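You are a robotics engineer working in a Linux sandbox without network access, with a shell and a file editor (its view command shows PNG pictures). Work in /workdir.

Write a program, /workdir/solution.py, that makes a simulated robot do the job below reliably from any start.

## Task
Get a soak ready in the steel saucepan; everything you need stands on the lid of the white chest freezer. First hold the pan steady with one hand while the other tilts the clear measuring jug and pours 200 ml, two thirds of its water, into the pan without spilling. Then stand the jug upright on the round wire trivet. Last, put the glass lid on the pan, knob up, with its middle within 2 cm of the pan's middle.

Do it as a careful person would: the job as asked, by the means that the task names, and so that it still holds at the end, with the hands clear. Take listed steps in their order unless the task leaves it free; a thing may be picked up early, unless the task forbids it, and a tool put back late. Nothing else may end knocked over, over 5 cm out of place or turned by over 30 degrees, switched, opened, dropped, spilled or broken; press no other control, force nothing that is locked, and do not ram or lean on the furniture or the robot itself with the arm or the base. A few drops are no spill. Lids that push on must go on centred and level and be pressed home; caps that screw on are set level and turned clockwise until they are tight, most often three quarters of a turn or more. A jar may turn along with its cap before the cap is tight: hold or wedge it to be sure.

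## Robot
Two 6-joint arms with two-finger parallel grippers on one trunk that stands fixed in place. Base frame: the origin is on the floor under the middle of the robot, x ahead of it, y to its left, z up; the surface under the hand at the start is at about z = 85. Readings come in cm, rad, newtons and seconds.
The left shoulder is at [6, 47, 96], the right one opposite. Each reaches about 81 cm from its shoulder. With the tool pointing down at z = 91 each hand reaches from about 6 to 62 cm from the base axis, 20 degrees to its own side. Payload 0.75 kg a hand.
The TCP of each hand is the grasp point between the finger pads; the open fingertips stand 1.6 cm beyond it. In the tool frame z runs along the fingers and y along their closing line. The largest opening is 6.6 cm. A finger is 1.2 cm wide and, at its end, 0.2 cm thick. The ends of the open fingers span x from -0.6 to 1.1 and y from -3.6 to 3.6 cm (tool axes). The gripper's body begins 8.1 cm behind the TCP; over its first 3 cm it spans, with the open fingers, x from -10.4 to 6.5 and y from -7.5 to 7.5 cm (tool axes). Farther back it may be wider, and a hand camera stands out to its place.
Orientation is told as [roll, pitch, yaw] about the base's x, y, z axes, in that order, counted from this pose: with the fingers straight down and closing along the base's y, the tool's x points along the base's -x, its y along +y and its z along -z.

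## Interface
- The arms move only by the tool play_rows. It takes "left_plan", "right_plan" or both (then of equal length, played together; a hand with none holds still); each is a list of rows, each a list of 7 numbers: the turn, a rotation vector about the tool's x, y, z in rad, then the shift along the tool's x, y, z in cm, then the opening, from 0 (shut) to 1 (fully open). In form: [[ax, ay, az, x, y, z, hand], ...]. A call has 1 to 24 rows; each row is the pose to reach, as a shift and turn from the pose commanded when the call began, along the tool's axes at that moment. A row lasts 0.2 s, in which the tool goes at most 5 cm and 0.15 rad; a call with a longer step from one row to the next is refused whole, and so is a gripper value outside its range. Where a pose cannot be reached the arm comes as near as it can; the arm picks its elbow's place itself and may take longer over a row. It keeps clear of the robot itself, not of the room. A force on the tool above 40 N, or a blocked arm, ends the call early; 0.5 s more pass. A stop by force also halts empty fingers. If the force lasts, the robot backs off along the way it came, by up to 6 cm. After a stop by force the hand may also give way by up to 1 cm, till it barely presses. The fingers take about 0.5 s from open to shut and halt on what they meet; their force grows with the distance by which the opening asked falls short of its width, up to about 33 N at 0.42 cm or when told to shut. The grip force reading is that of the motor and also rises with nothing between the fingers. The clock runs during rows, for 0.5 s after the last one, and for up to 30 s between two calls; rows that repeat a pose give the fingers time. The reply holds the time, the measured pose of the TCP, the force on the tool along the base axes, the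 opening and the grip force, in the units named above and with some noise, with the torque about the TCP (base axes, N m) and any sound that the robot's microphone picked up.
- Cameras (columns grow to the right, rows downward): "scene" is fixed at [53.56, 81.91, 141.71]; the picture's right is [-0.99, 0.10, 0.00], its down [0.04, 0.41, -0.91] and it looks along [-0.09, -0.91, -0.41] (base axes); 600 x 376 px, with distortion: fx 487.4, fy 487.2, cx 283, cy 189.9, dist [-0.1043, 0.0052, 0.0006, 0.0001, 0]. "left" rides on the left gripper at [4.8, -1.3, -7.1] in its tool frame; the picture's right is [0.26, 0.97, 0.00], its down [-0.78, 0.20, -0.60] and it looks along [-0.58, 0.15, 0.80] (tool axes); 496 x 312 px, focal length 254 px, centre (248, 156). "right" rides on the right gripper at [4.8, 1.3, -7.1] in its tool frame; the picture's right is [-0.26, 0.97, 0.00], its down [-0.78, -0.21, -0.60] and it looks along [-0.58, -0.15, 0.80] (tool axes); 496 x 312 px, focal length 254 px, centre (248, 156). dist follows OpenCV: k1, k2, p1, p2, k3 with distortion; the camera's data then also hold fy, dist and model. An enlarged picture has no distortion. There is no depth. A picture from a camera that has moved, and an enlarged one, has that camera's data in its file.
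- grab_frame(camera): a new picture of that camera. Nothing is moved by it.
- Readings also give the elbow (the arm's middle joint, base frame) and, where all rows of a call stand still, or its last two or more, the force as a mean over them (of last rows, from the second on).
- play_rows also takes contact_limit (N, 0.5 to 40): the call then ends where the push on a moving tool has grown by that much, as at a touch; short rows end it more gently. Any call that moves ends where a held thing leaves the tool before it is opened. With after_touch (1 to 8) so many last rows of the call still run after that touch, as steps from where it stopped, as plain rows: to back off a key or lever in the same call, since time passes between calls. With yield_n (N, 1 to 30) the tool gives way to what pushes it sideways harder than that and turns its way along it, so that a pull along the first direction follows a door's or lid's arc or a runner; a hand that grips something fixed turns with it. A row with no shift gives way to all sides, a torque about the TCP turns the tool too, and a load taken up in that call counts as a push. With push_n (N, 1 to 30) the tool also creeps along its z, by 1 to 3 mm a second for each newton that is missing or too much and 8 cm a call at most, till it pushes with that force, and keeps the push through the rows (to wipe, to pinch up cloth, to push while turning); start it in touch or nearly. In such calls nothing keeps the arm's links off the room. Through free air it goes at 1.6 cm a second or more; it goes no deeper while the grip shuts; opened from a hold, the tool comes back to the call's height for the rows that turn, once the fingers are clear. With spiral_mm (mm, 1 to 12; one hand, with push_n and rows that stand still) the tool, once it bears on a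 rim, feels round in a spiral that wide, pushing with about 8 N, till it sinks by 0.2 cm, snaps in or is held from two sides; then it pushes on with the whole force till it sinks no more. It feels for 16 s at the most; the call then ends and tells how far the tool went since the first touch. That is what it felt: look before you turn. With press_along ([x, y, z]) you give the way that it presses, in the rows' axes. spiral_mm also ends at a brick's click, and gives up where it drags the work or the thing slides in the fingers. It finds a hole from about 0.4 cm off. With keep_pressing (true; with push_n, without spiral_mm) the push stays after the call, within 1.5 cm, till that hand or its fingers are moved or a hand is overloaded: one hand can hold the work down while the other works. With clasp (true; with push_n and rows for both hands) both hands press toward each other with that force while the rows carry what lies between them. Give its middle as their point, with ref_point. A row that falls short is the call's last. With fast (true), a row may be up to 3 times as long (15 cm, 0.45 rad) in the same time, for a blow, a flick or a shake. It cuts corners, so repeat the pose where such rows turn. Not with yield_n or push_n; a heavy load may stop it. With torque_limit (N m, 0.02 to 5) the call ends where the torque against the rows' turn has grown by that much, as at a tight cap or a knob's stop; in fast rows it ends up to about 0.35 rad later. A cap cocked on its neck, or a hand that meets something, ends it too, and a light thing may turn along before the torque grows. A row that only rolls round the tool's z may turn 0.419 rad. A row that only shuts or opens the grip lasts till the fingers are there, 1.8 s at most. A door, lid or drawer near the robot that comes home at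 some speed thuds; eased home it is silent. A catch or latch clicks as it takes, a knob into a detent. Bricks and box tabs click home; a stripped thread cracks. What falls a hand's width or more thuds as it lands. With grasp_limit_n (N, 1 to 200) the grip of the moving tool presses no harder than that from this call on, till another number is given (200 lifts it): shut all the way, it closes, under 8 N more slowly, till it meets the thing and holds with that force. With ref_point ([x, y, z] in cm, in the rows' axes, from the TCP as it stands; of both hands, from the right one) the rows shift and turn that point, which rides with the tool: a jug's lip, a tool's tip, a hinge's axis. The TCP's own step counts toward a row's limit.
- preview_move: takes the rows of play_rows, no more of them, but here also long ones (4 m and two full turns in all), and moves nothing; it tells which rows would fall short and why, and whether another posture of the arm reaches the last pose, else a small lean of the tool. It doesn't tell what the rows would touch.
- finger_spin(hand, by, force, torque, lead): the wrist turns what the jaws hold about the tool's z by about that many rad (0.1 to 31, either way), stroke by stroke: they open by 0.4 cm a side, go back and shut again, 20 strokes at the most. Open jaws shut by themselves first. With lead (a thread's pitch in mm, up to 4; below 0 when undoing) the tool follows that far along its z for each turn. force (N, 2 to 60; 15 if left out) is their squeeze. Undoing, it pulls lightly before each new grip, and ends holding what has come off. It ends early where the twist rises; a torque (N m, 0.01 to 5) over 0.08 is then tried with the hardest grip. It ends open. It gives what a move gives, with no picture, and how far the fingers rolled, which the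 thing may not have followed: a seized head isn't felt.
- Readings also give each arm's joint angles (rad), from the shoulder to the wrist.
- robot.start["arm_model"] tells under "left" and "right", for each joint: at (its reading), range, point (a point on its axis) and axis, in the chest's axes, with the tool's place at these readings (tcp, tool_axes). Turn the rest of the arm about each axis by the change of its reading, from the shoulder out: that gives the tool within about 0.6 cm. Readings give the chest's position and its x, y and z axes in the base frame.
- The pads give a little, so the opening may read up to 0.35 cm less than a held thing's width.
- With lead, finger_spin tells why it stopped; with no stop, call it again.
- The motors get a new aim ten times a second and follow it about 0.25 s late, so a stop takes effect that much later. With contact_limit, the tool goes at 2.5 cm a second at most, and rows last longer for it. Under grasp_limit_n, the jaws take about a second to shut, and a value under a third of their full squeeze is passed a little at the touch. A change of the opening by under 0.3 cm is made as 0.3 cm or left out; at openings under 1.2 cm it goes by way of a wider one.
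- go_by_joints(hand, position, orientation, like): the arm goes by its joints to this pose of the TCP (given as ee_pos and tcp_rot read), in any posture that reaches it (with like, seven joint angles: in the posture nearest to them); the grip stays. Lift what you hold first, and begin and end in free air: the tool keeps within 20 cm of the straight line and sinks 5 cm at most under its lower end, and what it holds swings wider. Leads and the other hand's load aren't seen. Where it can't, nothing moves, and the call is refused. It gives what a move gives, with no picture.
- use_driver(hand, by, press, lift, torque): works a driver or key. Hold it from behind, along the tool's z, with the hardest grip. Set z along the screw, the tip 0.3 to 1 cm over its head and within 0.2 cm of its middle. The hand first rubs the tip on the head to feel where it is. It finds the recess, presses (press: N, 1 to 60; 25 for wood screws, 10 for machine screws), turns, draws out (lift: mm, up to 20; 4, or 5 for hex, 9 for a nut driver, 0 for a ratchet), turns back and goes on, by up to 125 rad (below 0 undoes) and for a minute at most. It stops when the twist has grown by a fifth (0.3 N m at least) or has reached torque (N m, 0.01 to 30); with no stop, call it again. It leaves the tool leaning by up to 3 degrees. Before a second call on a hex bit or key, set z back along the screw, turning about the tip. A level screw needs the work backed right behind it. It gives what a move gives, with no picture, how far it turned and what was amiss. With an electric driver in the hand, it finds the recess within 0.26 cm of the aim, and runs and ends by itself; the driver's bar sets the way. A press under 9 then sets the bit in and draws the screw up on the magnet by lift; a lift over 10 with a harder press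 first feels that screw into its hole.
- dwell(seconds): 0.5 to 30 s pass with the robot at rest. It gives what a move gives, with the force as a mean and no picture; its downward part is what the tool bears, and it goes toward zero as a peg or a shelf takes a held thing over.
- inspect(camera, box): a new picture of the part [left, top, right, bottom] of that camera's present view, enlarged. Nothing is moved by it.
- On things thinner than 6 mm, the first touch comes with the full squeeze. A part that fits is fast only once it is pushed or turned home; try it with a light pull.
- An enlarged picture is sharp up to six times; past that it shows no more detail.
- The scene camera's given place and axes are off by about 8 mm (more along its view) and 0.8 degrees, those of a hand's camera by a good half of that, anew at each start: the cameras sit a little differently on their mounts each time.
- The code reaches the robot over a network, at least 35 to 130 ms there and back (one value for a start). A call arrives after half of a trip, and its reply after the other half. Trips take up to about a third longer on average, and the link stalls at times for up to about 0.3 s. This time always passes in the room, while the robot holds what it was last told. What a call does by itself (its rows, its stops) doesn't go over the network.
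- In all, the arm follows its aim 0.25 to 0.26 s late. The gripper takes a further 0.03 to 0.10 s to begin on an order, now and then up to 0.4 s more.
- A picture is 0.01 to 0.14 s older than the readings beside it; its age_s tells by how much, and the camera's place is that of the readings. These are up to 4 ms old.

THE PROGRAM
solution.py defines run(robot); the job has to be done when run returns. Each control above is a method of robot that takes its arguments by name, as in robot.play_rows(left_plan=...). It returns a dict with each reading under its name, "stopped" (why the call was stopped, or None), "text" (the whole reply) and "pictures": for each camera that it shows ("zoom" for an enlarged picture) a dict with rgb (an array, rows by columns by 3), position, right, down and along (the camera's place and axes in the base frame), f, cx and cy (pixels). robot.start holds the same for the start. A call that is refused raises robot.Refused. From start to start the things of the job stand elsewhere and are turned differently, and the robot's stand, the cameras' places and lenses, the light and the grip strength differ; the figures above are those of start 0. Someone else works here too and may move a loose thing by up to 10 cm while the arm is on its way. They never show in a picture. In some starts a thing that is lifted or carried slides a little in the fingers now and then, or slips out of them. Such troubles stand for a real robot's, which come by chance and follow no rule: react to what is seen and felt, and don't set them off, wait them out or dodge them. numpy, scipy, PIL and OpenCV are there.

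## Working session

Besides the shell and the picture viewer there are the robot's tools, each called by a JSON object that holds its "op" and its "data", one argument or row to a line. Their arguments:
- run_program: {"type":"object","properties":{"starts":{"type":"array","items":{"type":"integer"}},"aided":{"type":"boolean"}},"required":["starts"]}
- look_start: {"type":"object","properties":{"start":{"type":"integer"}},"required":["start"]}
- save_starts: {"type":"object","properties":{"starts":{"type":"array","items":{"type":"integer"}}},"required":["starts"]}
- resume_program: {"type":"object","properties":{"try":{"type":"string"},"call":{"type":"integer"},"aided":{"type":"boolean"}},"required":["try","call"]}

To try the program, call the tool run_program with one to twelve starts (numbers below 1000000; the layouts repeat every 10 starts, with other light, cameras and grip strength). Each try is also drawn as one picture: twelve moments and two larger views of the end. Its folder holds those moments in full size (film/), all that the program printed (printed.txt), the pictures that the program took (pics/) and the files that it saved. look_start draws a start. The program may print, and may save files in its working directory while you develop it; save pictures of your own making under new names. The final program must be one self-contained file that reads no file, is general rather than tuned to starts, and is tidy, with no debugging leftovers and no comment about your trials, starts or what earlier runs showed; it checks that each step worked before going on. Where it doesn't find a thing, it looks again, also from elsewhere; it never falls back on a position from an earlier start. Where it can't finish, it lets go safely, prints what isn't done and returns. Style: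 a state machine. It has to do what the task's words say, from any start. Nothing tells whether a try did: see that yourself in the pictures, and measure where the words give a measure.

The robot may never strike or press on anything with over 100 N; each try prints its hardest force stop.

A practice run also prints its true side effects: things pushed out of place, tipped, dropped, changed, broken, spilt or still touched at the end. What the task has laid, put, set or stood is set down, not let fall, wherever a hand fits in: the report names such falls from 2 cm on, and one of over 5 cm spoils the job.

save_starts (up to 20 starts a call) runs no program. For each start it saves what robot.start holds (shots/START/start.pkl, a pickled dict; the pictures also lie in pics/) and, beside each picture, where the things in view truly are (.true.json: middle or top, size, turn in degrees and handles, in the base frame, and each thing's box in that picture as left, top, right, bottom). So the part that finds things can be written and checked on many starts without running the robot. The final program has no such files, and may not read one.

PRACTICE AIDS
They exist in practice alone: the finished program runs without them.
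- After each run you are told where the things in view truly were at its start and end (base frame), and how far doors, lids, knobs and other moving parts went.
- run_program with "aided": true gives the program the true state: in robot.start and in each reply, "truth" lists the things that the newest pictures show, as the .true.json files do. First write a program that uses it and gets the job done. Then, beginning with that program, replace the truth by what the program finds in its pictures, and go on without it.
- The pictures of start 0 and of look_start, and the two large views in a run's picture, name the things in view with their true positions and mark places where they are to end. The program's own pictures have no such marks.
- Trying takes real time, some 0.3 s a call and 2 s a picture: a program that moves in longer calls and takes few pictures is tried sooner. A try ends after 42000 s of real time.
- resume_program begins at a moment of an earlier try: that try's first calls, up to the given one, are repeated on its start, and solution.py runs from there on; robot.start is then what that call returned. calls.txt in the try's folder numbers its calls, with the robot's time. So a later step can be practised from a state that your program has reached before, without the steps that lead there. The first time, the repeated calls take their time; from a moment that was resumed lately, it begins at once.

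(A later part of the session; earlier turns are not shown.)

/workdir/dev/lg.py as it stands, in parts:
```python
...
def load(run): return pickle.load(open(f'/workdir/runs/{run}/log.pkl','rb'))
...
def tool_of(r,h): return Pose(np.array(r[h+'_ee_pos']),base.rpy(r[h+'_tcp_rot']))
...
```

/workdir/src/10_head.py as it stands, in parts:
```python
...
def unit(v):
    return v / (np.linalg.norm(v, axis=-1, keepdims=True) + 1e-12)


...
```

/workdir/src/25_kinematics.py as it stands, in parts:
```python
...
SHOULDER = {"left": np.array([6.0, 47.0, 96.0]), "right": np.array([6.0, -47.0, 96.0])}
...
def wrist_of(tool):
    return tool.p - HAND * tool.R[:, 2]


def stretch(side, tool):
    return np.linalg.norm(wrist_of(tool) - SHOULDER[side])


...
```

{"op": "run_program", "data": {
  "starts": [400,404,406,411,412,413,415,417,418,419,420,424],
  "aided": true
}}

```text
start 400: the program ran to its end; ended at 165 s after 155 calls; force stops 0; side effects: none; picture: runs/031_start400/film.png
truly, at the start (base frame, cm): saucepan middle [38.7, 12.2, 89.9], turned 180.0 degrees; measuring jug middle [39.6, -18.0, 92.2], turned -107.0 degrees; wire trivet top [63.0, -10.0, 86.5], turned 145.0 degrees; saucepan lid middle [72.1, 14.0, 87.9], turned -13.0 degrees; chest freezer lid middle [53.8, 10.0, 82.2], turned to -0.0 degrees (shut 0.0, open 80.0)
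truly, at the end (base frame, cm): saucepan middle [38.4, 12.7, 89.9], turned -179.0 degrees; measuring jug middle [63.4, -11.9, 93.7], turned -99.0 degrees; saucepan lid middle [46.7, 13.0, 96.6], turned -35.0 degrees
truly, parts that move: chest freezer lid turns from 0 (shut) to 80 (open) degrees: -0 at the start, -0 to -0 on the way, -0 at the end
water 7; water 5; water 0; water 3; water 2; No two readings of the water agree.
Poured 0 ml.
The lid is 0.5 cm from the pan's middle and leans by 1 degrees.
The jug on the trivet holds 296 of its 298 ml.
Done.
survey@3/0.0 turn_jug@13/1.5 hold_pan@16/6.1 take_jug@34/27.0 pour@51/46.4 measure@65/63.6 place_jug@80/79.3 check_jug@95/97.4 take_lid@103/105.9 place_lid@128/133.3 check_lid@151/163.1 finish@152/163.1 165.0

start 404: the program ran to its end; ended at 252 s after 243 calls; force stops 5, the hardest at 40 N; side effects: none; picture: runs/031_start404/film.png
truly, at the start (base frame, cm): saucepan middle [38.7, 12.2, 89.9], turned 180.0 degrees; measuring jug middle [35.1, -8.9, 92.2], turned -99.0 degrees; wire trivet top [63.0, -10.0, 86.5], turned 145.0 degrees; saucepan lid middle [67.9, 15.4, 87.9], turned -180.0 degrees; chest freezer lid middle [53.8, 10.0, 82.2], turned to -0.0 degrees (shut 0.0, open 80.0)
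truly, at the end (base frame, cm): saucepan middle [38.7, 12.3, 89.9], turned -179.0 degrees; measuring jug middle [63.0, -10.0, 93.7], turned -96.0 degrees; wire trivet top [63.0, -9.9, 86.5], turned 145.0 degrees; saucepan lid middle [47.1, 12.5, 96.6], turned 164.0 degrees
truly, parts that move: chest freezer lid turns from 0 (shut) to 80 (open) degrees: -0 at the start, -0 to -0 on the way, -0 at the end
water 18; water -7; water -7; MEASURE: the right arm was stopped: stopped in row 4 (right hand): the force on the tool passed its limit at 40 N (the readings are from after the stop); the commanded pose is now the measured one
water -5; water -5; water -3; MEASURE: the right arm was stopped: stopped in row 3 (right hand): the force on the tool passed its limit at 40 N (the readings are from after the stop); the commanded pose is now the measured one
water -5; water -5; water 7; MEASURE: the right arm was stopped: stopped in row 3 (right hand): the force on the tool passed its limit at 40 N (the readings are from after the stop); the commanded pose is now the measured one
water -7; water -2; water 5; MEASURE: the right arm was stopped: stopped in row 4 (right hand): the force on the tool passed its limit at 40 N (the readings are from after the stop); the commanded pose is now the measured one
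water 3; water -3; water -7; MEASURE: the right arm was stopped: stopped in row 4 (right hand): the force on the tool passed its limit at 40 N (the readings are from after the stop); the commanded pose is now the measured one
water -8; water -2; water 7; water 3; water 7; No two readings of the water agree.
Poured 0 ml.
PLACE_JUG: nothing bears the jug
The lid is 0.3 cm from the pan's middle and leans by 1 degrees.
The jug on the trivet holds 299 of its 299 ml.
Done.
survey@3/0.0 turn_jug@13/1.7 hold_pan@16/6.1 take_jug@32/25.5 pour@50/45.7 measure@64/62.4 measure@76/74.3 measure@88/86.1 measure@100/97.7 measure@112/109.2 measure@124/121.2 place_jug@139/137.2 place_jug@161/162.8 check_jug@183/185.8 take_lid@191/194.2 place_lid@211/215.8 check_lid@239/249.7 finish@240/249.7 251.6

start 406: the program ran to its end; ended at 170 s after 167 calls; force stops 0; side effects: none; picture: runs/031_start406/film.png
truly, at the start (base frame, cm): saucepan middle [38.7, 2.3, 89.9], turned -180.0 degrees; measuring jug middle [37.6, -20.7, 92.2], turned -106.0 degrees; wire trivet top [63.0, -20.0, 86.5], turned 145.0 degrees; saucepan lid middle [70.4, 11.5, 87.9], turned -55.0 degrees; chest freezer lid middle [53.8, 0.0, 82.2], turned to -0.0 degrees (shut 0.0, open 80.0)
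truly, at the end (base frame, cm): saucepan middle [38.4, 2.8, 89.9], turned -178.0 degrees; measuring jug middle [62.5, -20.7, 93.7], turned -109.0 degrees; saucepan lid middle [46.8, 3.1, 96.6], turned -87.0 degrees
truly, parts that move: chest freezer lid turns from 0 (shut) to 80 (open) degrees: -0 at the start, -0 to -0 on the way, -0 at the end
water 3; water 2; water 3; water 3; water 3; No two readings of the water agree.
Poured 0 ml.
The lid is 0.6 cm from the pan's middle and leans by 3 degrees.
The jug on the trivet holds 298 of its 299 ml.
Done.
survey@3/0.0 turn_jug@26/12.2 hold_pan@29/14.3 take_jug@46/34.2 pour@63/53.4 measure@77/69.3 place_jug@92/84.4 check_jug@107/102.8 take_lid@115/111.2 place_lid@137/135.5 check_lid@163/167.4 finish@164/167.4 169.4

start 411: the program ran to its end; ended at 157 s after 151 calls; force stops 0; side effects: none; picture: runs/031_start411/film.png
truly, at the start (base frame, cm): saucepan middle [38.7, 12.3, 89.9], turned -180.0 degrees; measuring jug middle [34.6, -8.8, 92.2], turned -82.0 degrees; wire trivet top [63.0, -10.0, 86.5], turned 145.0 degrees; saucepan lid middle [70.8, 18.1, 87.9], turned -50.0 degrees; chest freezer lid middle [53.8, 10.0, 82.2], turned to -0.0 degrees (shut 0.0, open 80.0)
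truly, at the end (base frame, cm): saucepan middle [38.5, 12.5, 89.9], turned -180.0 degrees; measuring jug middle [62.8, -11.6, 93.7], turned -99.0 degrees; saucepan lid middle [46.8, 12.8, 96.6], turned -85.0 degrees
truly, parts that move: chest freezer lid turns from 0 (shut) to 80 (open) degrees: -0 at the start, -0 to -0 on the way, -0 at the end
water None; water 7; water 2; water 3; water 3; No two readings of the water agree.
Poured 0 ml.
The lid is 0.4 cm from the pan's middle and leans by 2 degrees.
The jug on the trivet holds 298 of its 296 ml.
Done.
survey@3/0.0 turn_jug@13/1.6 hold_pan@16/6.0 take_jug@32/24.7 pour@50/44.9 measure@64/61.5 place_jug@79/76.2 check_jug@96/96.2 take_lid@104/104.6 place_lid@125/126.8 check_lid@147/154.8 finish@148/154.8 156.8

start 412: the program ran to its end; ended at 152 s after 149 calls; force stops 0; side effects: none; picture: runs/031_start412/film.png
truly, at the start (base frame, cm): saucepan middle [38.7, 7.2, 89.9], turned 180.0 degrees; measuring jug middle [36.9, -12.6, 92.2], turned -99.0 degrees; wire trivet top [63.0, -15.0, 86.5], turned 145.0 degrees; saucepan lid middle [71.9, 20.4, 87.9], turned -110.0 degrees; chest freezer lid middle [53.8, 5.0, 82.2], turned to -0.0 degrees (shut 0.0, open 80.0)
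truly, at the end (base frame, cm): saucepan middle [38.8, 7.4, 89.9], turned -179.0 degrees; measuring jug middle [62.6, -15.3, 93.7], turned -101.0 degrees; saucepan lid middle [47.1, 7.7, 96.6], turned -153.0 degrees
truly, parts that move: chest freezer lid turns from 0 (shut) to 80 (open) degrees: -0 at the start, -0 to -0 on the way, -0 at the end
water 0; water 7; water 5; water -3; water -3; No two readings of the water agree.
Poured 0 ml.
The lid is 0.5 cm from the pan's middle and leans by 2 degrees.
The jug on the trivet holds 301 of its 299 ml.
Done.
survey@3/0.0 turn_jug@13/1.4 hold_pan@16/5.7 take_jug@31/23.5 pour@47/41.5 measure@61/56.8 place_jug@76/71.5 check_jug@90/88.6 take_lid@97/96.9 place_lid@117/117.8 check_lid@145/149.8 finish@146/149.8 151.7

start 413: the program ran to its end; ended at 196 s after 184 calls; force stops 0; side effects: none; picture: runs/031_start413/film.png
truly, at the start (base frame, cm): saucepan middle [38.7, 7.3, 89.9], turned -180.0 degrees; measuring jug middle [39.3, -19.6, 92.2], turned 158.0 degrees; wire trivet top [63.0, -15.0, 86.5], turned 145.0 degrees; saucepan lid middle [68.2, 14.4, 87.9], turned -103.0 degrees; chest freezer lid middle [53.8, 5.0, 82.2], turned to -0.0 degrees (shut 0.0, open 80.0)
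truly, at the end (base frame, cm): saucepan middle [38.6, 7.5, 89.9], turned -179.0 degrees; measuring jug middle [62.9, -16.8, 93.7], turned -103.0 degrees; saucepan lid middle [46.9, 7.7, 96.5], turned -149.0 degrees
truly, parts that move: chest freezer lid turns from 0 (shut) to 80 (open) degrees: -0 at the start, -0 to -0 on the way, -0 at the end
water 10; water 5; water 7; water 3; water 0; No two readings of the water agree.
Poured 0 ml.
The lid is 0.2 cm from the pan's middle and leans by 1 degrees.
The jug on the trivet holds 298 of its 296 ml.
Done.
survey@3/0.0 turn_jug@13/1.8 turn_jug@32/25.3 turn_jug@50/45.9 hold_pan@54/49.6 take_jug@67/65.5 pour@83/84.1 measure@97/100.4 place_jug@112/115.8 check_jug@129/135.4 take_lid@136/143.3 place_lid@156/164.3 check_lid@180/193.6 finish@181/193.6 195.5

start 415: the program ran to its end; ended at 246 s after 224 calls; force stops 0; side effects: none; picture: runs/031_start415/film.png
truly, at the start (base frame, cm): saucepan middle [38.7, 12.3, 89.9], turned -180.0 degrees; measuring jug middle [42.8, -8.0, 92.2], turned 92.0 degrees; wire trivet top [63.0, -10.0, 86.5], turned 145.0 degrees; saucepan lid middle [72.1, 22.9, 87.9], turned 86.0 degrees; chest freezer lid middle [53.8, 10.0, 82.2], turned to -0.0 degrees (shut 0.0, open 80.0)
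truly, at the end (base frame, cm): saucepan middle [38.6, 12.5, 89.9], turned -178.0 degrees; measuring jug middle [62.2, -9.3, 93.7], turned -100.0 degrees; saucepan lid middle [46.9, 12.9, 96.6], turned 45.0 degrees
truly, parts that move: chest freezer lid turns from 0 (shut) to 80 (open) degrees: -0 at the start, -0 to -0 on the way, -0 at the end
water -2; water 5; water 8; water 3; water 5; No two readings of the water agree.
Poured 0 ml.
The lid is 0.4 cm from the pan's middle and leans by 2 degrees.
The jug on the trivet holds 298 of its 298 ml.
Done.
survey@3/0.0 turn_jug@13/1.6 turn_jug@39/34.9 turn_jug@59/58.5 turn_jug@80/83.5 hold_pan@84/86.6 take_jug@99/105.3 pour@117/126.4 measure@131/143.7 place_jug@146/158.2 check_jug@163/178.1 take_lid@171/186.7 place_lid@192/209.4 check_lid@220/243.4 finish@221/243.4 245.3

start 417: the program ran to its end; ended at 201 s after 195 calls; force stops 0; side effects: none; picture: runs/031_start417/film.png
truly, at the start (base frame, cm): saucepan middle [38.7, 12.3, 89.9], turned -180.0 degrees; measuring jug middle [41.1, -16.7, 92.2], turned -67.0 degrees; wire trivet top [63.0, -10.0, 86.5], turned 145.0 degrees; saucepan lid middle [70.0, 26.1, 87.9], turned -54.0 degrees; chest freezer lid middle [53.8, 10.0, 82.2], turned to -0.0 degrees (shut 0.0, open 80.0)
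truly, at the end (base frame, cm): saucepan middle [38.6, 12.5, 89.9], turned -179.0 degrees; measuring jug middle [62.8, -11.1, 93.7], turned -97.0 degrees; saucepan lid middle [46.9, 12.7, 96.5], turned -92.0 degrees
truly, parts that move: chest freezer lid turns from 0 (shut) to 80 (open) degrees: -0 at the start, -0 to -0 on the way, -0 at the end
water None; water 11; water 2; water 5; water 0; No two readings of the water agree.
Poured 0 ml.
PLACE_LID: the left arm was stopped: stopped in row 10 (left hand): the held thing left the tool; the commanded pose is now the measured one
Recovering: the left hand has lost the lid
The lid is 0.2 cm from the pan's middle and leans by 1 degrees.
The jug on the trivet holds 298 of its 296 ml.
Done.
survey@3/0.0 turn_jug@13/1.3 turn_jug@31/23.2 hold_pan@35/27.0 take_jug@48/42.1 pour@65/60.8 measure@79/77.2 place_jug@94/92.0 check_jug@110/110.7 take_lid@118/119.7 place_lid@138/139.9 place_lid@148/153.0 take_lid@148/153.0 place_lid@167/170.9 check_lid@191/199.0 finish@192/199.0 200.8

start 418: the program ran to its end; ended at 210 s after 210 calls; force stops 1, the hardest at 40 N; side effects: none; picture: runs/031_start418/film.png
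truly, at the start (base frame, cm): saucepan middle [38.7, 12.3, 89.9], turned -180.0 degrees; measuring jug middle [37.4, -13.0, 92.2], turned 168.0 degrees; wire trivet top [63.0, -10.0, 86.5], turned 145.0 degrees; saucepan lid middle [69.0, 27.0, 87.9], turned 75.0 degrees; chest freezer lid middle [53.8, 10.0, 82.2], turned to -0.0 degrees (shut 0.0, open 80.0)
truly, at the end (base frame, cm): saucepan middle [38.5, 12.5, 89.9], turned 180.0 degrees; measuring jug middle [62.3, -9.6, 93.7], turned -98.0 degrees; saucepan lid middle [46.9, 12.6, 96.5], turned 37.0 degrees
truly, parts that move: chest freezer lid turns from 0 (shut) to 80 (open) degrees: -0 at the start, -0 to -0 on the way, -0 at the end
water 0; water 0; water 0; MEASURE: the right arm was stopped: stopped in row 4 (right hand): the force on the tool passed its limit at 40 N (the readings are from after the stop); the commanded pose is now the measured one
water -2; water 2; water 3; water 7; water 7; No two readings of the water agree.
Poured 0 ml.
The lid is 0.4 cm from the pan's middle and leans by 0 degrees.
The jug on the trivet holds 299 of its 299 ml.
Done.
survey@3/0.0 turn_jug@13/1.2 turn_jug@32/24.1 turn_jug@50/45.1 hold_pan@54/48.0 take_jug@67/64.0 pour@84/82.3 measure@98/97.7 measure@110/108.4 place_jug@125/122.9 check_jug@141/141.3 take_lid@148/149.5 place_lid@171/172.2 check_lid@206/208.3 finish@207/208.3 210.1

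start 419: the program ran to its end; ended at 177 s after 168 calls; force stops 0; side effects: none; picture: runs/031_start419/film.png
truly, at the start (base frame, cm): saucepan middle [38.7, 7.2, 89.9], turned 180.0 degrees; measuring jug middle [39.5, -12.1, 92.2], turned -156.0 degrees; wire trivet top [63.0, -15.0, 86.5], turned 145.0 degrees; saucepan lid middle [69.4, 17.8, 87.9], turned -26.0 degrees; chest freezer lid middle [53.8, 5.0, 82.2], turned to -0.0 degrees (shut 0.0, open 80.0)
truly, at the end (base frame, cm): saucepan middle [38.7, 7.5, 89.9], turned -179.0 degrees; measuring jug middle [63.1, -17.0, 93.7], turned -102.0 degrees; wire trivet top [63.0, -15.0, 86.5], turned 145.0 degrees; saucepan lid middle [46.9, 7.6, 96.5], turned -73.0 degrees
truly, parts that move: chest freezer lid turns from 0 (shut) to 80 (open) degrees: -0 at the start, -0 to -0 on the way, -0 at the end
water 5; water 3; water 3; water 0; water -3; No two readings of the water agree.
Poured 0 ml.
The lid is 0.4 cm from the pan's middle and leans by 2 degrees.
The jug on the trivet holds 304 of its 303 ml.
Done.
survey@3/0.0 turn_jug@13/1.7 turn_jug@32/26.7 hold_pan@36/29.7 take_jug@51/48.1 pour@68/67.1 measure@82/83.1 place_jug@97/97.6 check_jug@112/115.5 take_lid@120/124.3 place_lid@141/146.7 check_lid@164/174.5 finish@165/174.5 176.5

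start 420: the program ran to its end; ended at 184 s after 164 calls; force stops 0; side effects: none; picture: runs/031_start420/film.png
truly, at the start (base frame, cm): saucepan middle [38.7, 12.3, 89.9], turned -180.0 degrees; measuring jug middle [39.6, -18.0, 92.2], turned -107.0 degrees; wire trivet top [63.0, -10.0, 86.5], turned 145.0 degrees; saucepan lid middle [72.1, 14.0, 87.9], turned -13.0 degrees; chest freezer lid middle [53.8, 10.0, 82.2], turned to -0.0 degrees (shut 0.0, open 80.0); wire trivet middle [63.0, -10.0, 85.7], turned -180.0 degrees
truly, at the end (base frame, cm): saucepan middle [38.5, 12.8, 89.9], turned -180.0 degrees; measuring jug middle [63.2, -11.4, 93.7], turned -105.0 degrees; saucepan lid middle [46.8, 13.0, 96.6], turned -35.0 degrees
truly, parts that move: chest freezer lid turns from 0 (shut) to 80 (open) degrees: -0 at the start, -0 to -0 on the way, -0 at the end
water 7; water 0; water 0; water 2; water 3; No two readings of the water agree.
Poured 0 ml.
The lid is 0.5 cm from the pan's middle and leans by 1 degrees.
The jug on the trivet holds 296 of its 298 ml.
Done.
survey@3/0.0 turn_jug@13/1.7 hold_pan@16/7.2 take_jug@32/27.8 pour@49/47.9 measure@63/66.6 place_jug@78/82.8 check_jug@100/109.7 take_lid@108/119.0 place_lid@133/147.0 check_lid@160/181.2 finish@161/181.2 183.3

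start 424: the program ran to its end; ended at 207 s after 204 calls; force stops 5, the hardest at 40 N; side effects: something was spilt; picture: runs/031_start424/film.png
truly, at the start (base frame, cm): saucepan middle [38.7, 12.3, 89.9], turned -180.0 degrees; measuring jug middle [35.1, -8.8, 92.2], turned -99.0 degrees; wire trivet top [63.0, -10.0, 86.5], turned 145.0 degrees; saucepan lid middle [67.9, 15.4, 87.9], turned -180.0 degrees; chest freezer lid middle [53.8, 10.0, 82.2], turned to -0.0 degrees (shut 0.0, open 80.0)
truly, at the end (base frame, cm): saucepan middle [38.7, 12.2, 89.9], turned -179.0 degrees; measuring jug middle [62.8, -11.1, 93.7], turned -99.0 degrees; saucepan lid middle [47.1, 12.3, 96.5], turned 159.0 degrees
truly, parts that move: chest freezer lid turns from 0 (shut) to 80 (open) degrees: -0 at the start, -0 to -0 on the way, -0 at the end
water -3; water 0; water -8; MEASURE: the right arm was stopped: stopped in row 4 (right hand): the force on the tool passed its limit at 40 N (the readings are from after the stop); the commanded pose is now the measured one
water -3; water 0; water 0; MEASURE: the right arm was stopped: stopped in row 4 (right hand): the force on the tool passed its limit at 40 N (the readings are from after the stop); the commanded pose is now the measured one
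water -2; water 0; water 0; MEASURE: the right arm was stopped: stopped in row 4 (right hand): the force on the tool passed its limit at 40 N (the readings are from after the stop); the commanded pose is now the measured one
water -3; water 0; water 2; MEASURE: the right arm was stopped: stopped in row 4 (right hand): the force on the tool passed its limit at 40 N (the readings are from after the stop); the commanded pose is now the measured one
water -2; water -2; water -2; MEASURE: the right arm was stopped: stopped in row 4 (right hand): the force on the tool passed its limit at 40 N (the readings are from after the stop); the commanded pose is now the measured one
water -3; water -2; water 3; water -2; water 0; No two readings of the water agree.
Poured 0 ml.
The lid is 0.3 cm from the pan's middle and leans by 1 degrees.
The jug on the trivet holds 296 of its 298 ml.
Done.
survey@3/0.0 turn_jug@13/1.6 hold_pan@16/6.1 take_jug@29/22.4 pour@47/42.4 measure@61/59.8 measure@73/71.7 measure@85/83.1 measure@97/94.8 measure@109/106.3 measure@121/117.8 place_jug@136/133.3 check_jug@150/151.1 take_lid@158/159.8 place_lid@179/181.3 check_lid@200/204.6 finish@201/204.6 206.5
```

```bash
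cd /workdir; cat > /tmp/tr.py <<'E'
import sys;sys.path.insert(0,'/workdir/dev')
from lg import *
run,h,a,b=sys.argv[1],sys.argv[2],int(sys.argv[3]),int(sys.argv[4])
for e in load(run):
    if e['kind']=='call' and a<=e['n']<=b and 'clock' in e['reply'] and e['name']!='dwell' and (h+'_plan' in e['kw'] or e['kw'].get('hand')==h):
        r=e['reply'];t=tool_of(r,h);F=np.array(r[h+'_ft_force']);rad=unit(wrist_of(t)-SHOULDER[h])
        o=e['truth'].get('measuring jug' if h=='right' else 'saucepan lid',{})
        print(e['n'],e['state'][:7],len(e['kw'].get(h+'_plan',[])),t.p.round(1),f"st {stretch(h,t):.1f} F {F} rad {F@rad:.0f}",np.delete(r[h+'_joint angles'],2),o.get('centre'),o.get('tilt'),(r['stopped'] or '')[:18],r.get('sound',''))
E
python3 /tmp/tr.py 031_start424 right 58 90; echo; python3 /tmp/tr.py 031_start424 right 120 140; echo;  python3 /tmp/tr.py 031_start404 right 134 183
```

```text
59 POUR 1 [ 52.6  -4.  109.8] st 48.4 F [-10.9 -17.5  -4. ] rad -21 [ 0.93  0.43  1.49 -1.96  0.69  1.26] [51.6, -2.3, 101.3] 51  
60 POUR 4 [ 52.6  -3.9 109.9] st 48.5 F [-5.1 -6.8 -1.4] rad -9 [ 0.93  0.44  1.48 -1.96  0.69  1.27] [51.6, -2.2, 101.4] 50  
61 POUR 10 [ 56.5 -16.6 101.5] st 40.3 F [2.4 3.5 4. ] rad 5 [ 0.66  0.39  1.88 -2.6   0.74  2.77] [53.8, -9.7, 97.8] 2  
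62 MEASURE 6 [ 62.9 -18.9  99.7] st 48.3 F [-15.3 -14.2  -0.1] rad -21 [ 0.69  0.64  1.49 -2.    0.93  2.32] [63.4, -11.5, 96.0] 2  
65 MEASURE 3 [ 60.9 -17.4 104.8] st 52.7 F [-16.4 -18.6  -3.3] rad -25 [ 0.79  0.69  1.23 -1.69  1.19  2.  ] [63.3, -10.2, 101.0] 2  
68 MEASURE 2 [ 59.4 -17.  102.8] st 54.7 F [-17.9 -21.5  -2.7] rad -28 [ 0.84  0.81  1.09 -1.62  1.38  1.98] [63.1, -10.2, 99.0] 1  
71 MEASURE 18 [ 56.7 -16.7  98.6] st 52.2 F [-15.7 -17.5  -1.7] rad -24 [ 0.88  0.78  1.26 -1.62  1.39  2.04] [59.8, -10.1, 94.3] 6 stopped in row 4 ( 
74 MEASURE 4 [ 63.4 -17.4  98.5] st 49.9 F [ 18.8  17.2 -12.8] rad 25 [ 0.71  0.71  1.4  -1.95  0.96  2.27] [64.0, -10.0, 94.7] 2  
77 MEASURE 4 [ 60.9 -17.8 104.5] st 52.0 F [  0.2  -2.8 -13.6] rad -4 [ 0.79  0.67  1.27 -1.71  1.17  2.02] [63.3, -10.7, 100.7] 2  
80 MEASURE 2 [ 59.  -16.9 105.6] st 54.7 F [-17.4 -21.6  -5.1] rad -28 [ 0.84  0.76  1.09 -1.63  1.38  1.97] [62.7, -10.0, 102.1] 1  
83 MEASURE 17 [ 56.2 -16.5 100.4] st 51.9 F [-12.8 -15.5  -3.7] rad -20 [ 0.89  0.74  1.28 -1.63  1.39  2.02] [59.3, -10.0, 95.8] 7 stopped in row 4 ( 
86 MEASURE 4 [ 63.8 -17.8  99.1] st 49.7 F [ 17.9  17.1 -12.8] rad 24 [ 0.7   0.7   1.41 -1.99  0.95  2.3 ] [64.3, -10.4, 95.2] 3  
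89 MEASURE 4 [ 60.8 -17.8 104.3] st 52.0 F [  0.1  -1.5 -14.6] rad -3 [ 0.79  0.68  1.27 -1.72  1.18  2.06] [63.1, -10.6, 100.5] 2  

122 MEASURE 4 [ 64.  -18.1  98.8] st 50.0 F [ 18.9  16.7 -13.3] rad 24 [ 0.7   0.72  1.39 -1.97  0.96  2.34] [64.4, -10.5, 95.2] 1  
125 MEASURE 4 [ 61.3 -17.7 104.3] st 52.6 F [  0.7  -1.1 -14.2] rad -3 [ 0.78  0.69  1.23 -1.69  1.18  2.04] [63.2, -10.3, 100.6] 1  
128 MEASURE 2 [ 59.5 -17.2 105.6] st 55.0 F [-17.1 -21.6  -5.3] rad -28 [ 0.83  0.77  1.06 -1.61  1.38  1.98] [62.5, -10.0, 102.0] 2  
131 MEASURE 18 [ 35.2 -15.7 101.3] st 36.5 F [  6.   15.6 -11.8] rad 15 [ 1.3   0.35  2.04 -1.67  1.55  2.49] [35.1, -8.1, 97.4] 2  
134 MEASURE 1 [ 35.  -16.6 101.2] st 36.7 F [ -3.1 -14.5   0.5] rad -15 [ 1.3   0.35  2.04 -1.62  1.59  2.53] [35.4, -8.7, 97.7] 0  
138 PLACE_J 18 [ 62.6 -19.3 100.8] st 49.1 F [-18.1 -13.4  -0.8] rad -22 [ 0.71  0.67  1.45 -1.97  1.04  2.38] [62.9, -11.6, 97.4] 1  
140 PLACE_J 1 [ 62.4 -18.9  99.9] st 49.3 F [-15.3 -14.2   0.3] rad -21 [ 0.72  0.69  1.44 -1.97  1.06  2.37] [62.8, -11.3, 96.3] 1  

134 MEASURE 18 [ 33.8 -15.5 101. ] st 38.6 F [  5.3  16.5 -10. ] rad 14 [ 1.33  0.26  1.96 -1.39  1.45  2.48] [35.3, -7.9, 98.1] 3  
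137 MEASURE 2 [ 33.6 -16.4  99.1] st 37.2 F [  3.   16.7 -11.4] rad 14 [ 1.33  0.26  2.02 -1.39  1.41  2.56] [35.0, -8.7, 96.4] 1  
141 PLACE_J 18 [ 61.2 -18.8 100.5] st 48.9 F [-17.2 -13.9  -3.2] rad -22 [ 0.72  0.55  1.46 -1.6   0.84  2.24] [62.2, -11.1, 98.1] 2  
143 PLACE_J 2 [ 61.7 -17.5 100.5] st 50.2 F [-16.1 -15.9  -1.9] rad -23 [ 0.73  0.6   1.39 -1.6   0.88  2.15] [62.6, -10.0, 97.4] 3  
145 PLACE_J 3 [ 61.9 -17.2  99. ] st 50.2 F [-0.5 -1.4  1. ] rad -1 [ 0.74  0.64  1.38 -1.63  0.89  2.19] [62.9, -9.8, 95.9] 3  
146 PLACE_J 2 [ 61.9 -17.2  98.6] st 50.2 F [4.  2.8 1.7] rad 5 [ 0.74  0.64  1.39 -1.65  0.89  2.21] [62.9, -9.8, 95.4] 3  
147 PLACE_J 2 [ 61.8 -17.3  98. ] st 49.9 F [3.9 3.  1.5] rad 5 [ 0.74  0.65  1.4  -1.66  0.89  2.24] [62.8, -9.9, 94.8] 3  
148 PLACE_J 2 [ 61.7 -17.4  97.3] st 49.7 F [3.6 2.9 1.8] rad 5 [ 0.74  0.66  1.41 -1.68  0.89  2.26] [62.7, -9.9, 94.2] 3  
149 PLACE_J 2 [ 61.8 -17.4  97. ] st 49.7 F [3.4 2.4 2.5] rad 4 [ 0.74  0.66  1.42 -1.69  0.89  2.29] [62.7, -9.9, 94.0] 3  
150 PLACE_J 2 [ 61.7 -17.4  96.6] st 49.6 F [3.3 2.8 3.4] rad 5 [ 0.73  0.67  1.42 -1.7   0.9   2.31] [62.7, -9.9, 93.9] 1  
151 PLACE_J 2 [ 61.8 -17.5  96.4] st 49.6 F [ 0.7 -0.2  5. ] rad 1 [ 0.73  0.68  1.42 -1.72  0.9   2.33] [62.7, -9.9, 93.8] 1  
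152 PLACE_J 2 [ 61.8 -17.5  96.3] st 49.5 F [3.8 1.7 7. ] rad 5 [ 0.73  0.68  1.42 -1.73  0.91  2.34] [62.7, -9.9, 93.8] 1  
153 PLACE_J 2 [ 61.8 -17.7  95.6] st 49.4 F [4.5 4.2 6. ] rad 7 [ 0.73  0.69  1.43 -1.75  0.92  2.37] [62.9, -9.9, 94.1] 8  
154 PLACE_J 2 [ 61.9 -17.7  95.6] st 49.4 F [-2.4 -5.7 10.1] rad -5 [ 0.73  0.69  1.43 -1.76  0.92  2.39] [62.9, -9.9, 94.2] 8  
155 PLACE_J 2 [ 61.8 -17.6  95.1] st 49.4 F [-6.2 -7.4  9. ] rad -9 [ 0.73  0.7   1.43 -1.76  0.92  2.41] [63.5, -9.9, 94.3] 13  
156 PLACE_J 2 [ 61.8 -17.6  95. ] st 49.4 F [-9.  -9.7 13.3] rad -12 [ 0.73  0.71  1.43 -1.77  0.93  2.43] [63.5, -9.8, 94.3] 13  
157 PLACE_J 2 [ 61.9 -17.6  94.7] st 49.4 F [ -8.4 -11.3  14.9] rad -13 [ 0.73  0.72  1.43 -1.78  0.93  2.45] [63.6, -9.9, 94.4] 15  
158 PLACE_J 2 [ 61.9 -17.7  93.9] st 49.4 F [ -6.  -10.2  13.1] rad -11 [ 0.73  0.73  1.43 -1.78  0.94  2.48] [63.7, -10.0, 94.4] 21  
159 PLACE_J 2 [ 61.8 -17.5  93.1] st 49.4 F [-0.9 -4.6 10.7] rad -4 [ 0.74  0.75  1.43 -1.79  0.94  2.5 ] [63.8, -10.0, 94.4] 26  
163 PLACE_J 4 [ 60.7 -17.3  96. ] st 49.3 F [12.6 11.5 -8.6] rad 16 [ 0.75  0.65  1.44 -1.62  0.89  2.14] [62.1, -9.7, 93.8] 1  
165 PLACE_J 4 [ 61.9 -17.8  98.3] st 49.2 F [ 15.3  14.3 -10.7] rad 19 [ 0.71  0.6   1.44 -1.63  0.8   2.05] [62.6, -10.3, 95.8] 2  
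166 PLACE_J 1 [ 61.8 -17.8  99.4] st 49.0 F [18.7 17.3 -9.8] rad 23 [ 0.71  0.57  1.45 -1.65  0.79  2.06] [62.4, -10.3, 97.0] 1  
168 PLACE_J 3 [ 61.8 -17.8  99.4] st 48.7 F [ 7.6  8.2 -2.4] rad 11 [ 0.71  0.57  1.47 -1.7   0.79  2.13] [62.5, -10.2, 97.1] 1  
169 PLACE_J 2 [ 61.8 -17.9  99.5] st 48.6 F [4.1 3.7 1. ] rad 6 [ 0.7   0.57  1.48 -1.71  0.79  2.15] [62.5, -10.3, 97.2] 2  
170 PLACE_J 2 [ 61.8 -17.9  99.3] st 48.5 F [3.2 1.7 2.7] rad 4 [ 0.7   0.57  1.48 -1.72  0.79  2.17] [62.5, -10.3, 97.1] 2  
171 PLACE_J 2 [ 61.8 -17.9  98.6] st 48.4 F [1.6 0.1 1.1] rad 1 [ 0.7   0.59  1.49 -1.74  0.79  2.19] [62.5, -10.3, 96.4] 2  
172 PLACE_J 2 [ 61.8 -17.9  98. ] st 48.4 F [3.5 2.2 2.3] rad 4 [ 0.7   0.6   1.49 -1.75  0.79  2.21] [62.5, -10.3, 95.8] 2  
173 PLACE_J 2 [ 61.8 -17.9  97.4] st 48.4 F [3.2 0.  1.7] rad 3 [ 0.7   0.61  1.49 -1.76  0.79  2.22] [62.5, -10.2, 95.2] 2  
174 PLACE_J 2 [ 61.9 -17.8  96.8] st 48.3 F [2.1 0.1 2.9] rad 2 [ 0.71  0.62  1.49 -1.77  0.8   2.24] [62.5, -10.1, 94.5] 2  
175 PLACE_J 2 [ 61.8 -17.8  96.2] st 48.2 F [2.4 2.1 2.2] rad 3 [ 0.71  0.63  1.5  -1.79  0.8   2.26] [62.5, -10.2, 93.9] 2  
176 PLACE_J 2 [ 61.8 -17.8  96. ] st 48.2 F [2.3 1.2 3.6] rad 3 [ 0.7   0.64  1.5  -1.8   0.8   2.29] [62.5, -10.1, 93.9] 2  
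177 PLACE_J 2 [ 62.  -18.   95.9] st 48.2 F [1.3 0.  5.4] rad 1 [ 0.7   0.64  1.5  -1.82  0.81  2.31] [62.5, -10.3, 93.9] 3  
178 PLACE_J 2 [ 62.  -18.   95.8] st 48.1 F [3.8 0.4 7.6] rad 4 [ 0.7   0.64  1.5  -1.84  0.82  2.33] [62.5, -10.3, 94.0] 4  
179 PLACE_J 2 [ 62.  -18.1  95.6] st 48.1 F [2.7 0.  9.8] rad 3 [ 0.7   0.65  1.5  -1.85  0.83  2.35] [62.7, -10.4, 94.0] 4  
180 PLACE_J 1 [ 62.  -18.2  95.6] st 48.0 F [8.1 3.2 2.9] rad 8 [ 0.7   0.65  1.5  -1.84  0.83  2.35] [62.8, -10.5, 94.0] 5  
181 PLACE_J 4 [ 61.8 -17.9  95.4] st 48.1 F [2.8 3.2 1.8] rad 4 [ 0.71  0.65  1.51 -1.83  0.83  2.35] [63.0, -10.0, 93.7] 0  
182 PLACE_J 8 [ 53.2 -16.7  92.6] st 42.8 F [12.5 12.  -8. ] rad 17 [ 0.86  0.56  1.77 -1.83  0.97  2.48] [63.0, -10.0, 93.7] 0  
183 PLACE_J 5 [ 52.6 -17.  108.9] st 45.7 F [-1.2 -2.2 -8.3] rad -5 [ 0.87  0.27  1.63 -1.5   0.94  1.94] [63.0, -10.0, 93.7] 0  
```

View /workdir/runs/031_start424/film.png

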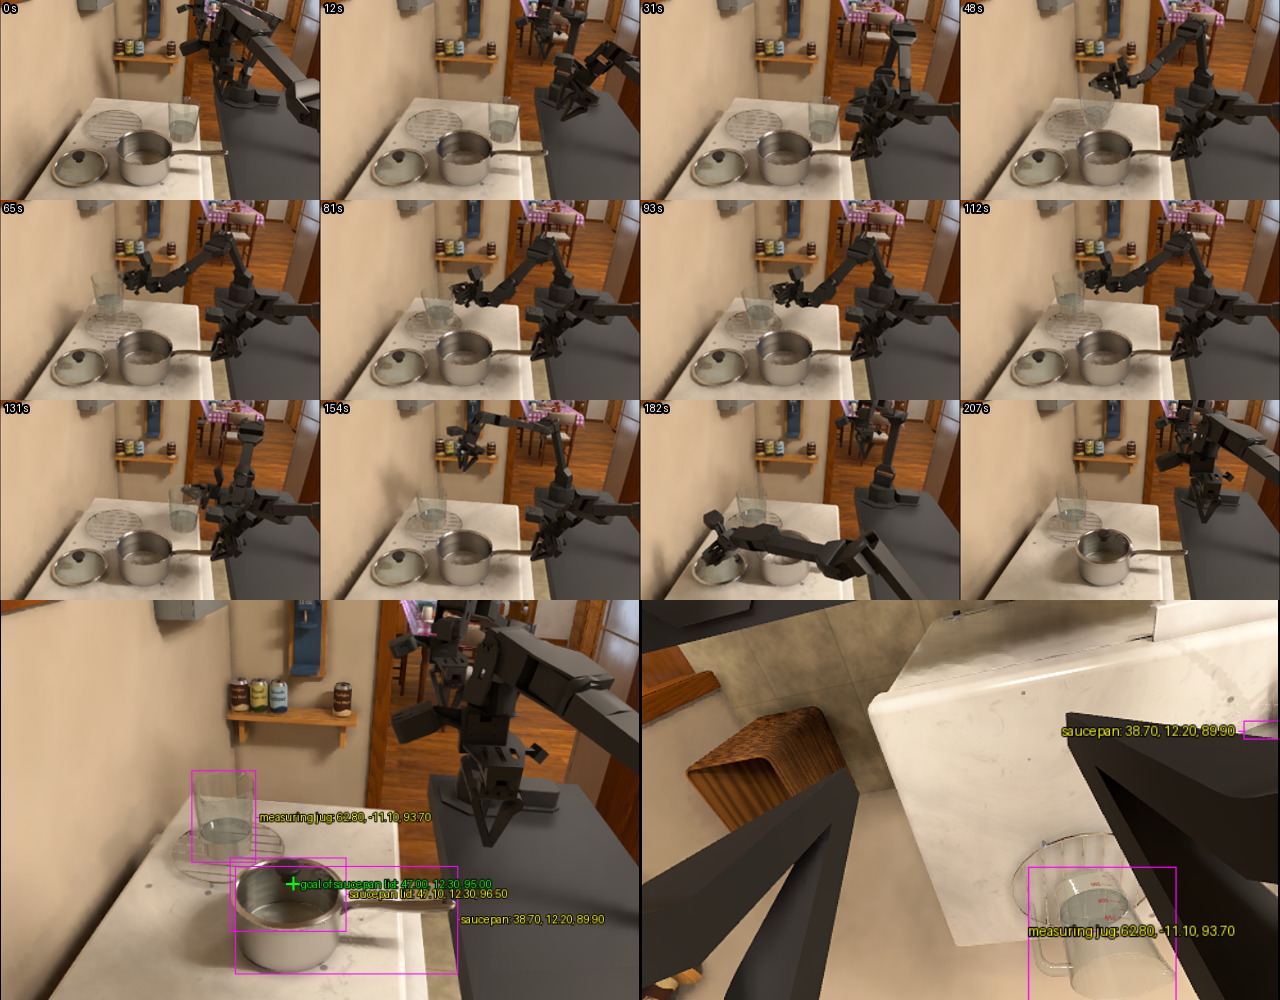

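```bash
cd /workdir; ls; wc -l src/*; cat build.sh; cat /tmp/edit1.py
```

```text
build.sh
dev
pics
runs
shots
solution.py
src
start0
   96 src/10_head.py
  175 src/20_shapes.py
   92 src/25_kinematics.py
  250 src/30_vision.py
   51 src/35_pouring.py
  179 src/40_arm.py
  122 src/50_looking.py
  625 src/60_job.py
 1590 total
#!/bin/bash
# build.sh            -> final program;  build.sh dev "python statements" -> with logging hooks
cd /workdir; cat src/*.py > solution.py
if [ "$1" = dev ]; then python3 - "$2" <<'P'
import sys
open('/workdir/solution.py','a').write(open('/workdir/dev/hooks.py').read().replace('#DEVFLAGS',sys.argv[1]))
P
fi
python3 -c "import ast;ast.parse(open('/workdir/solution.py').read())" && wc -l solution.py
import re
def sub(f,a,b,n=1):
    s=open('/workdir/src/'+f).read();assert s.count(a)>=1,(f,a[:60]);assert n==0 or s.count(a)==n,(f,a[:60],s.count(a));open('/workdir/src/'+f,'w').write(s.replace(a,b))
def between(f,a,b,new):
    s=open('/workdir/src/'+f).read();i=s.index(a);j=s.index(b,i) if b else len(s);open('/workdir/src/'+f,'w').write(s[:i]+new+s[j:])
```

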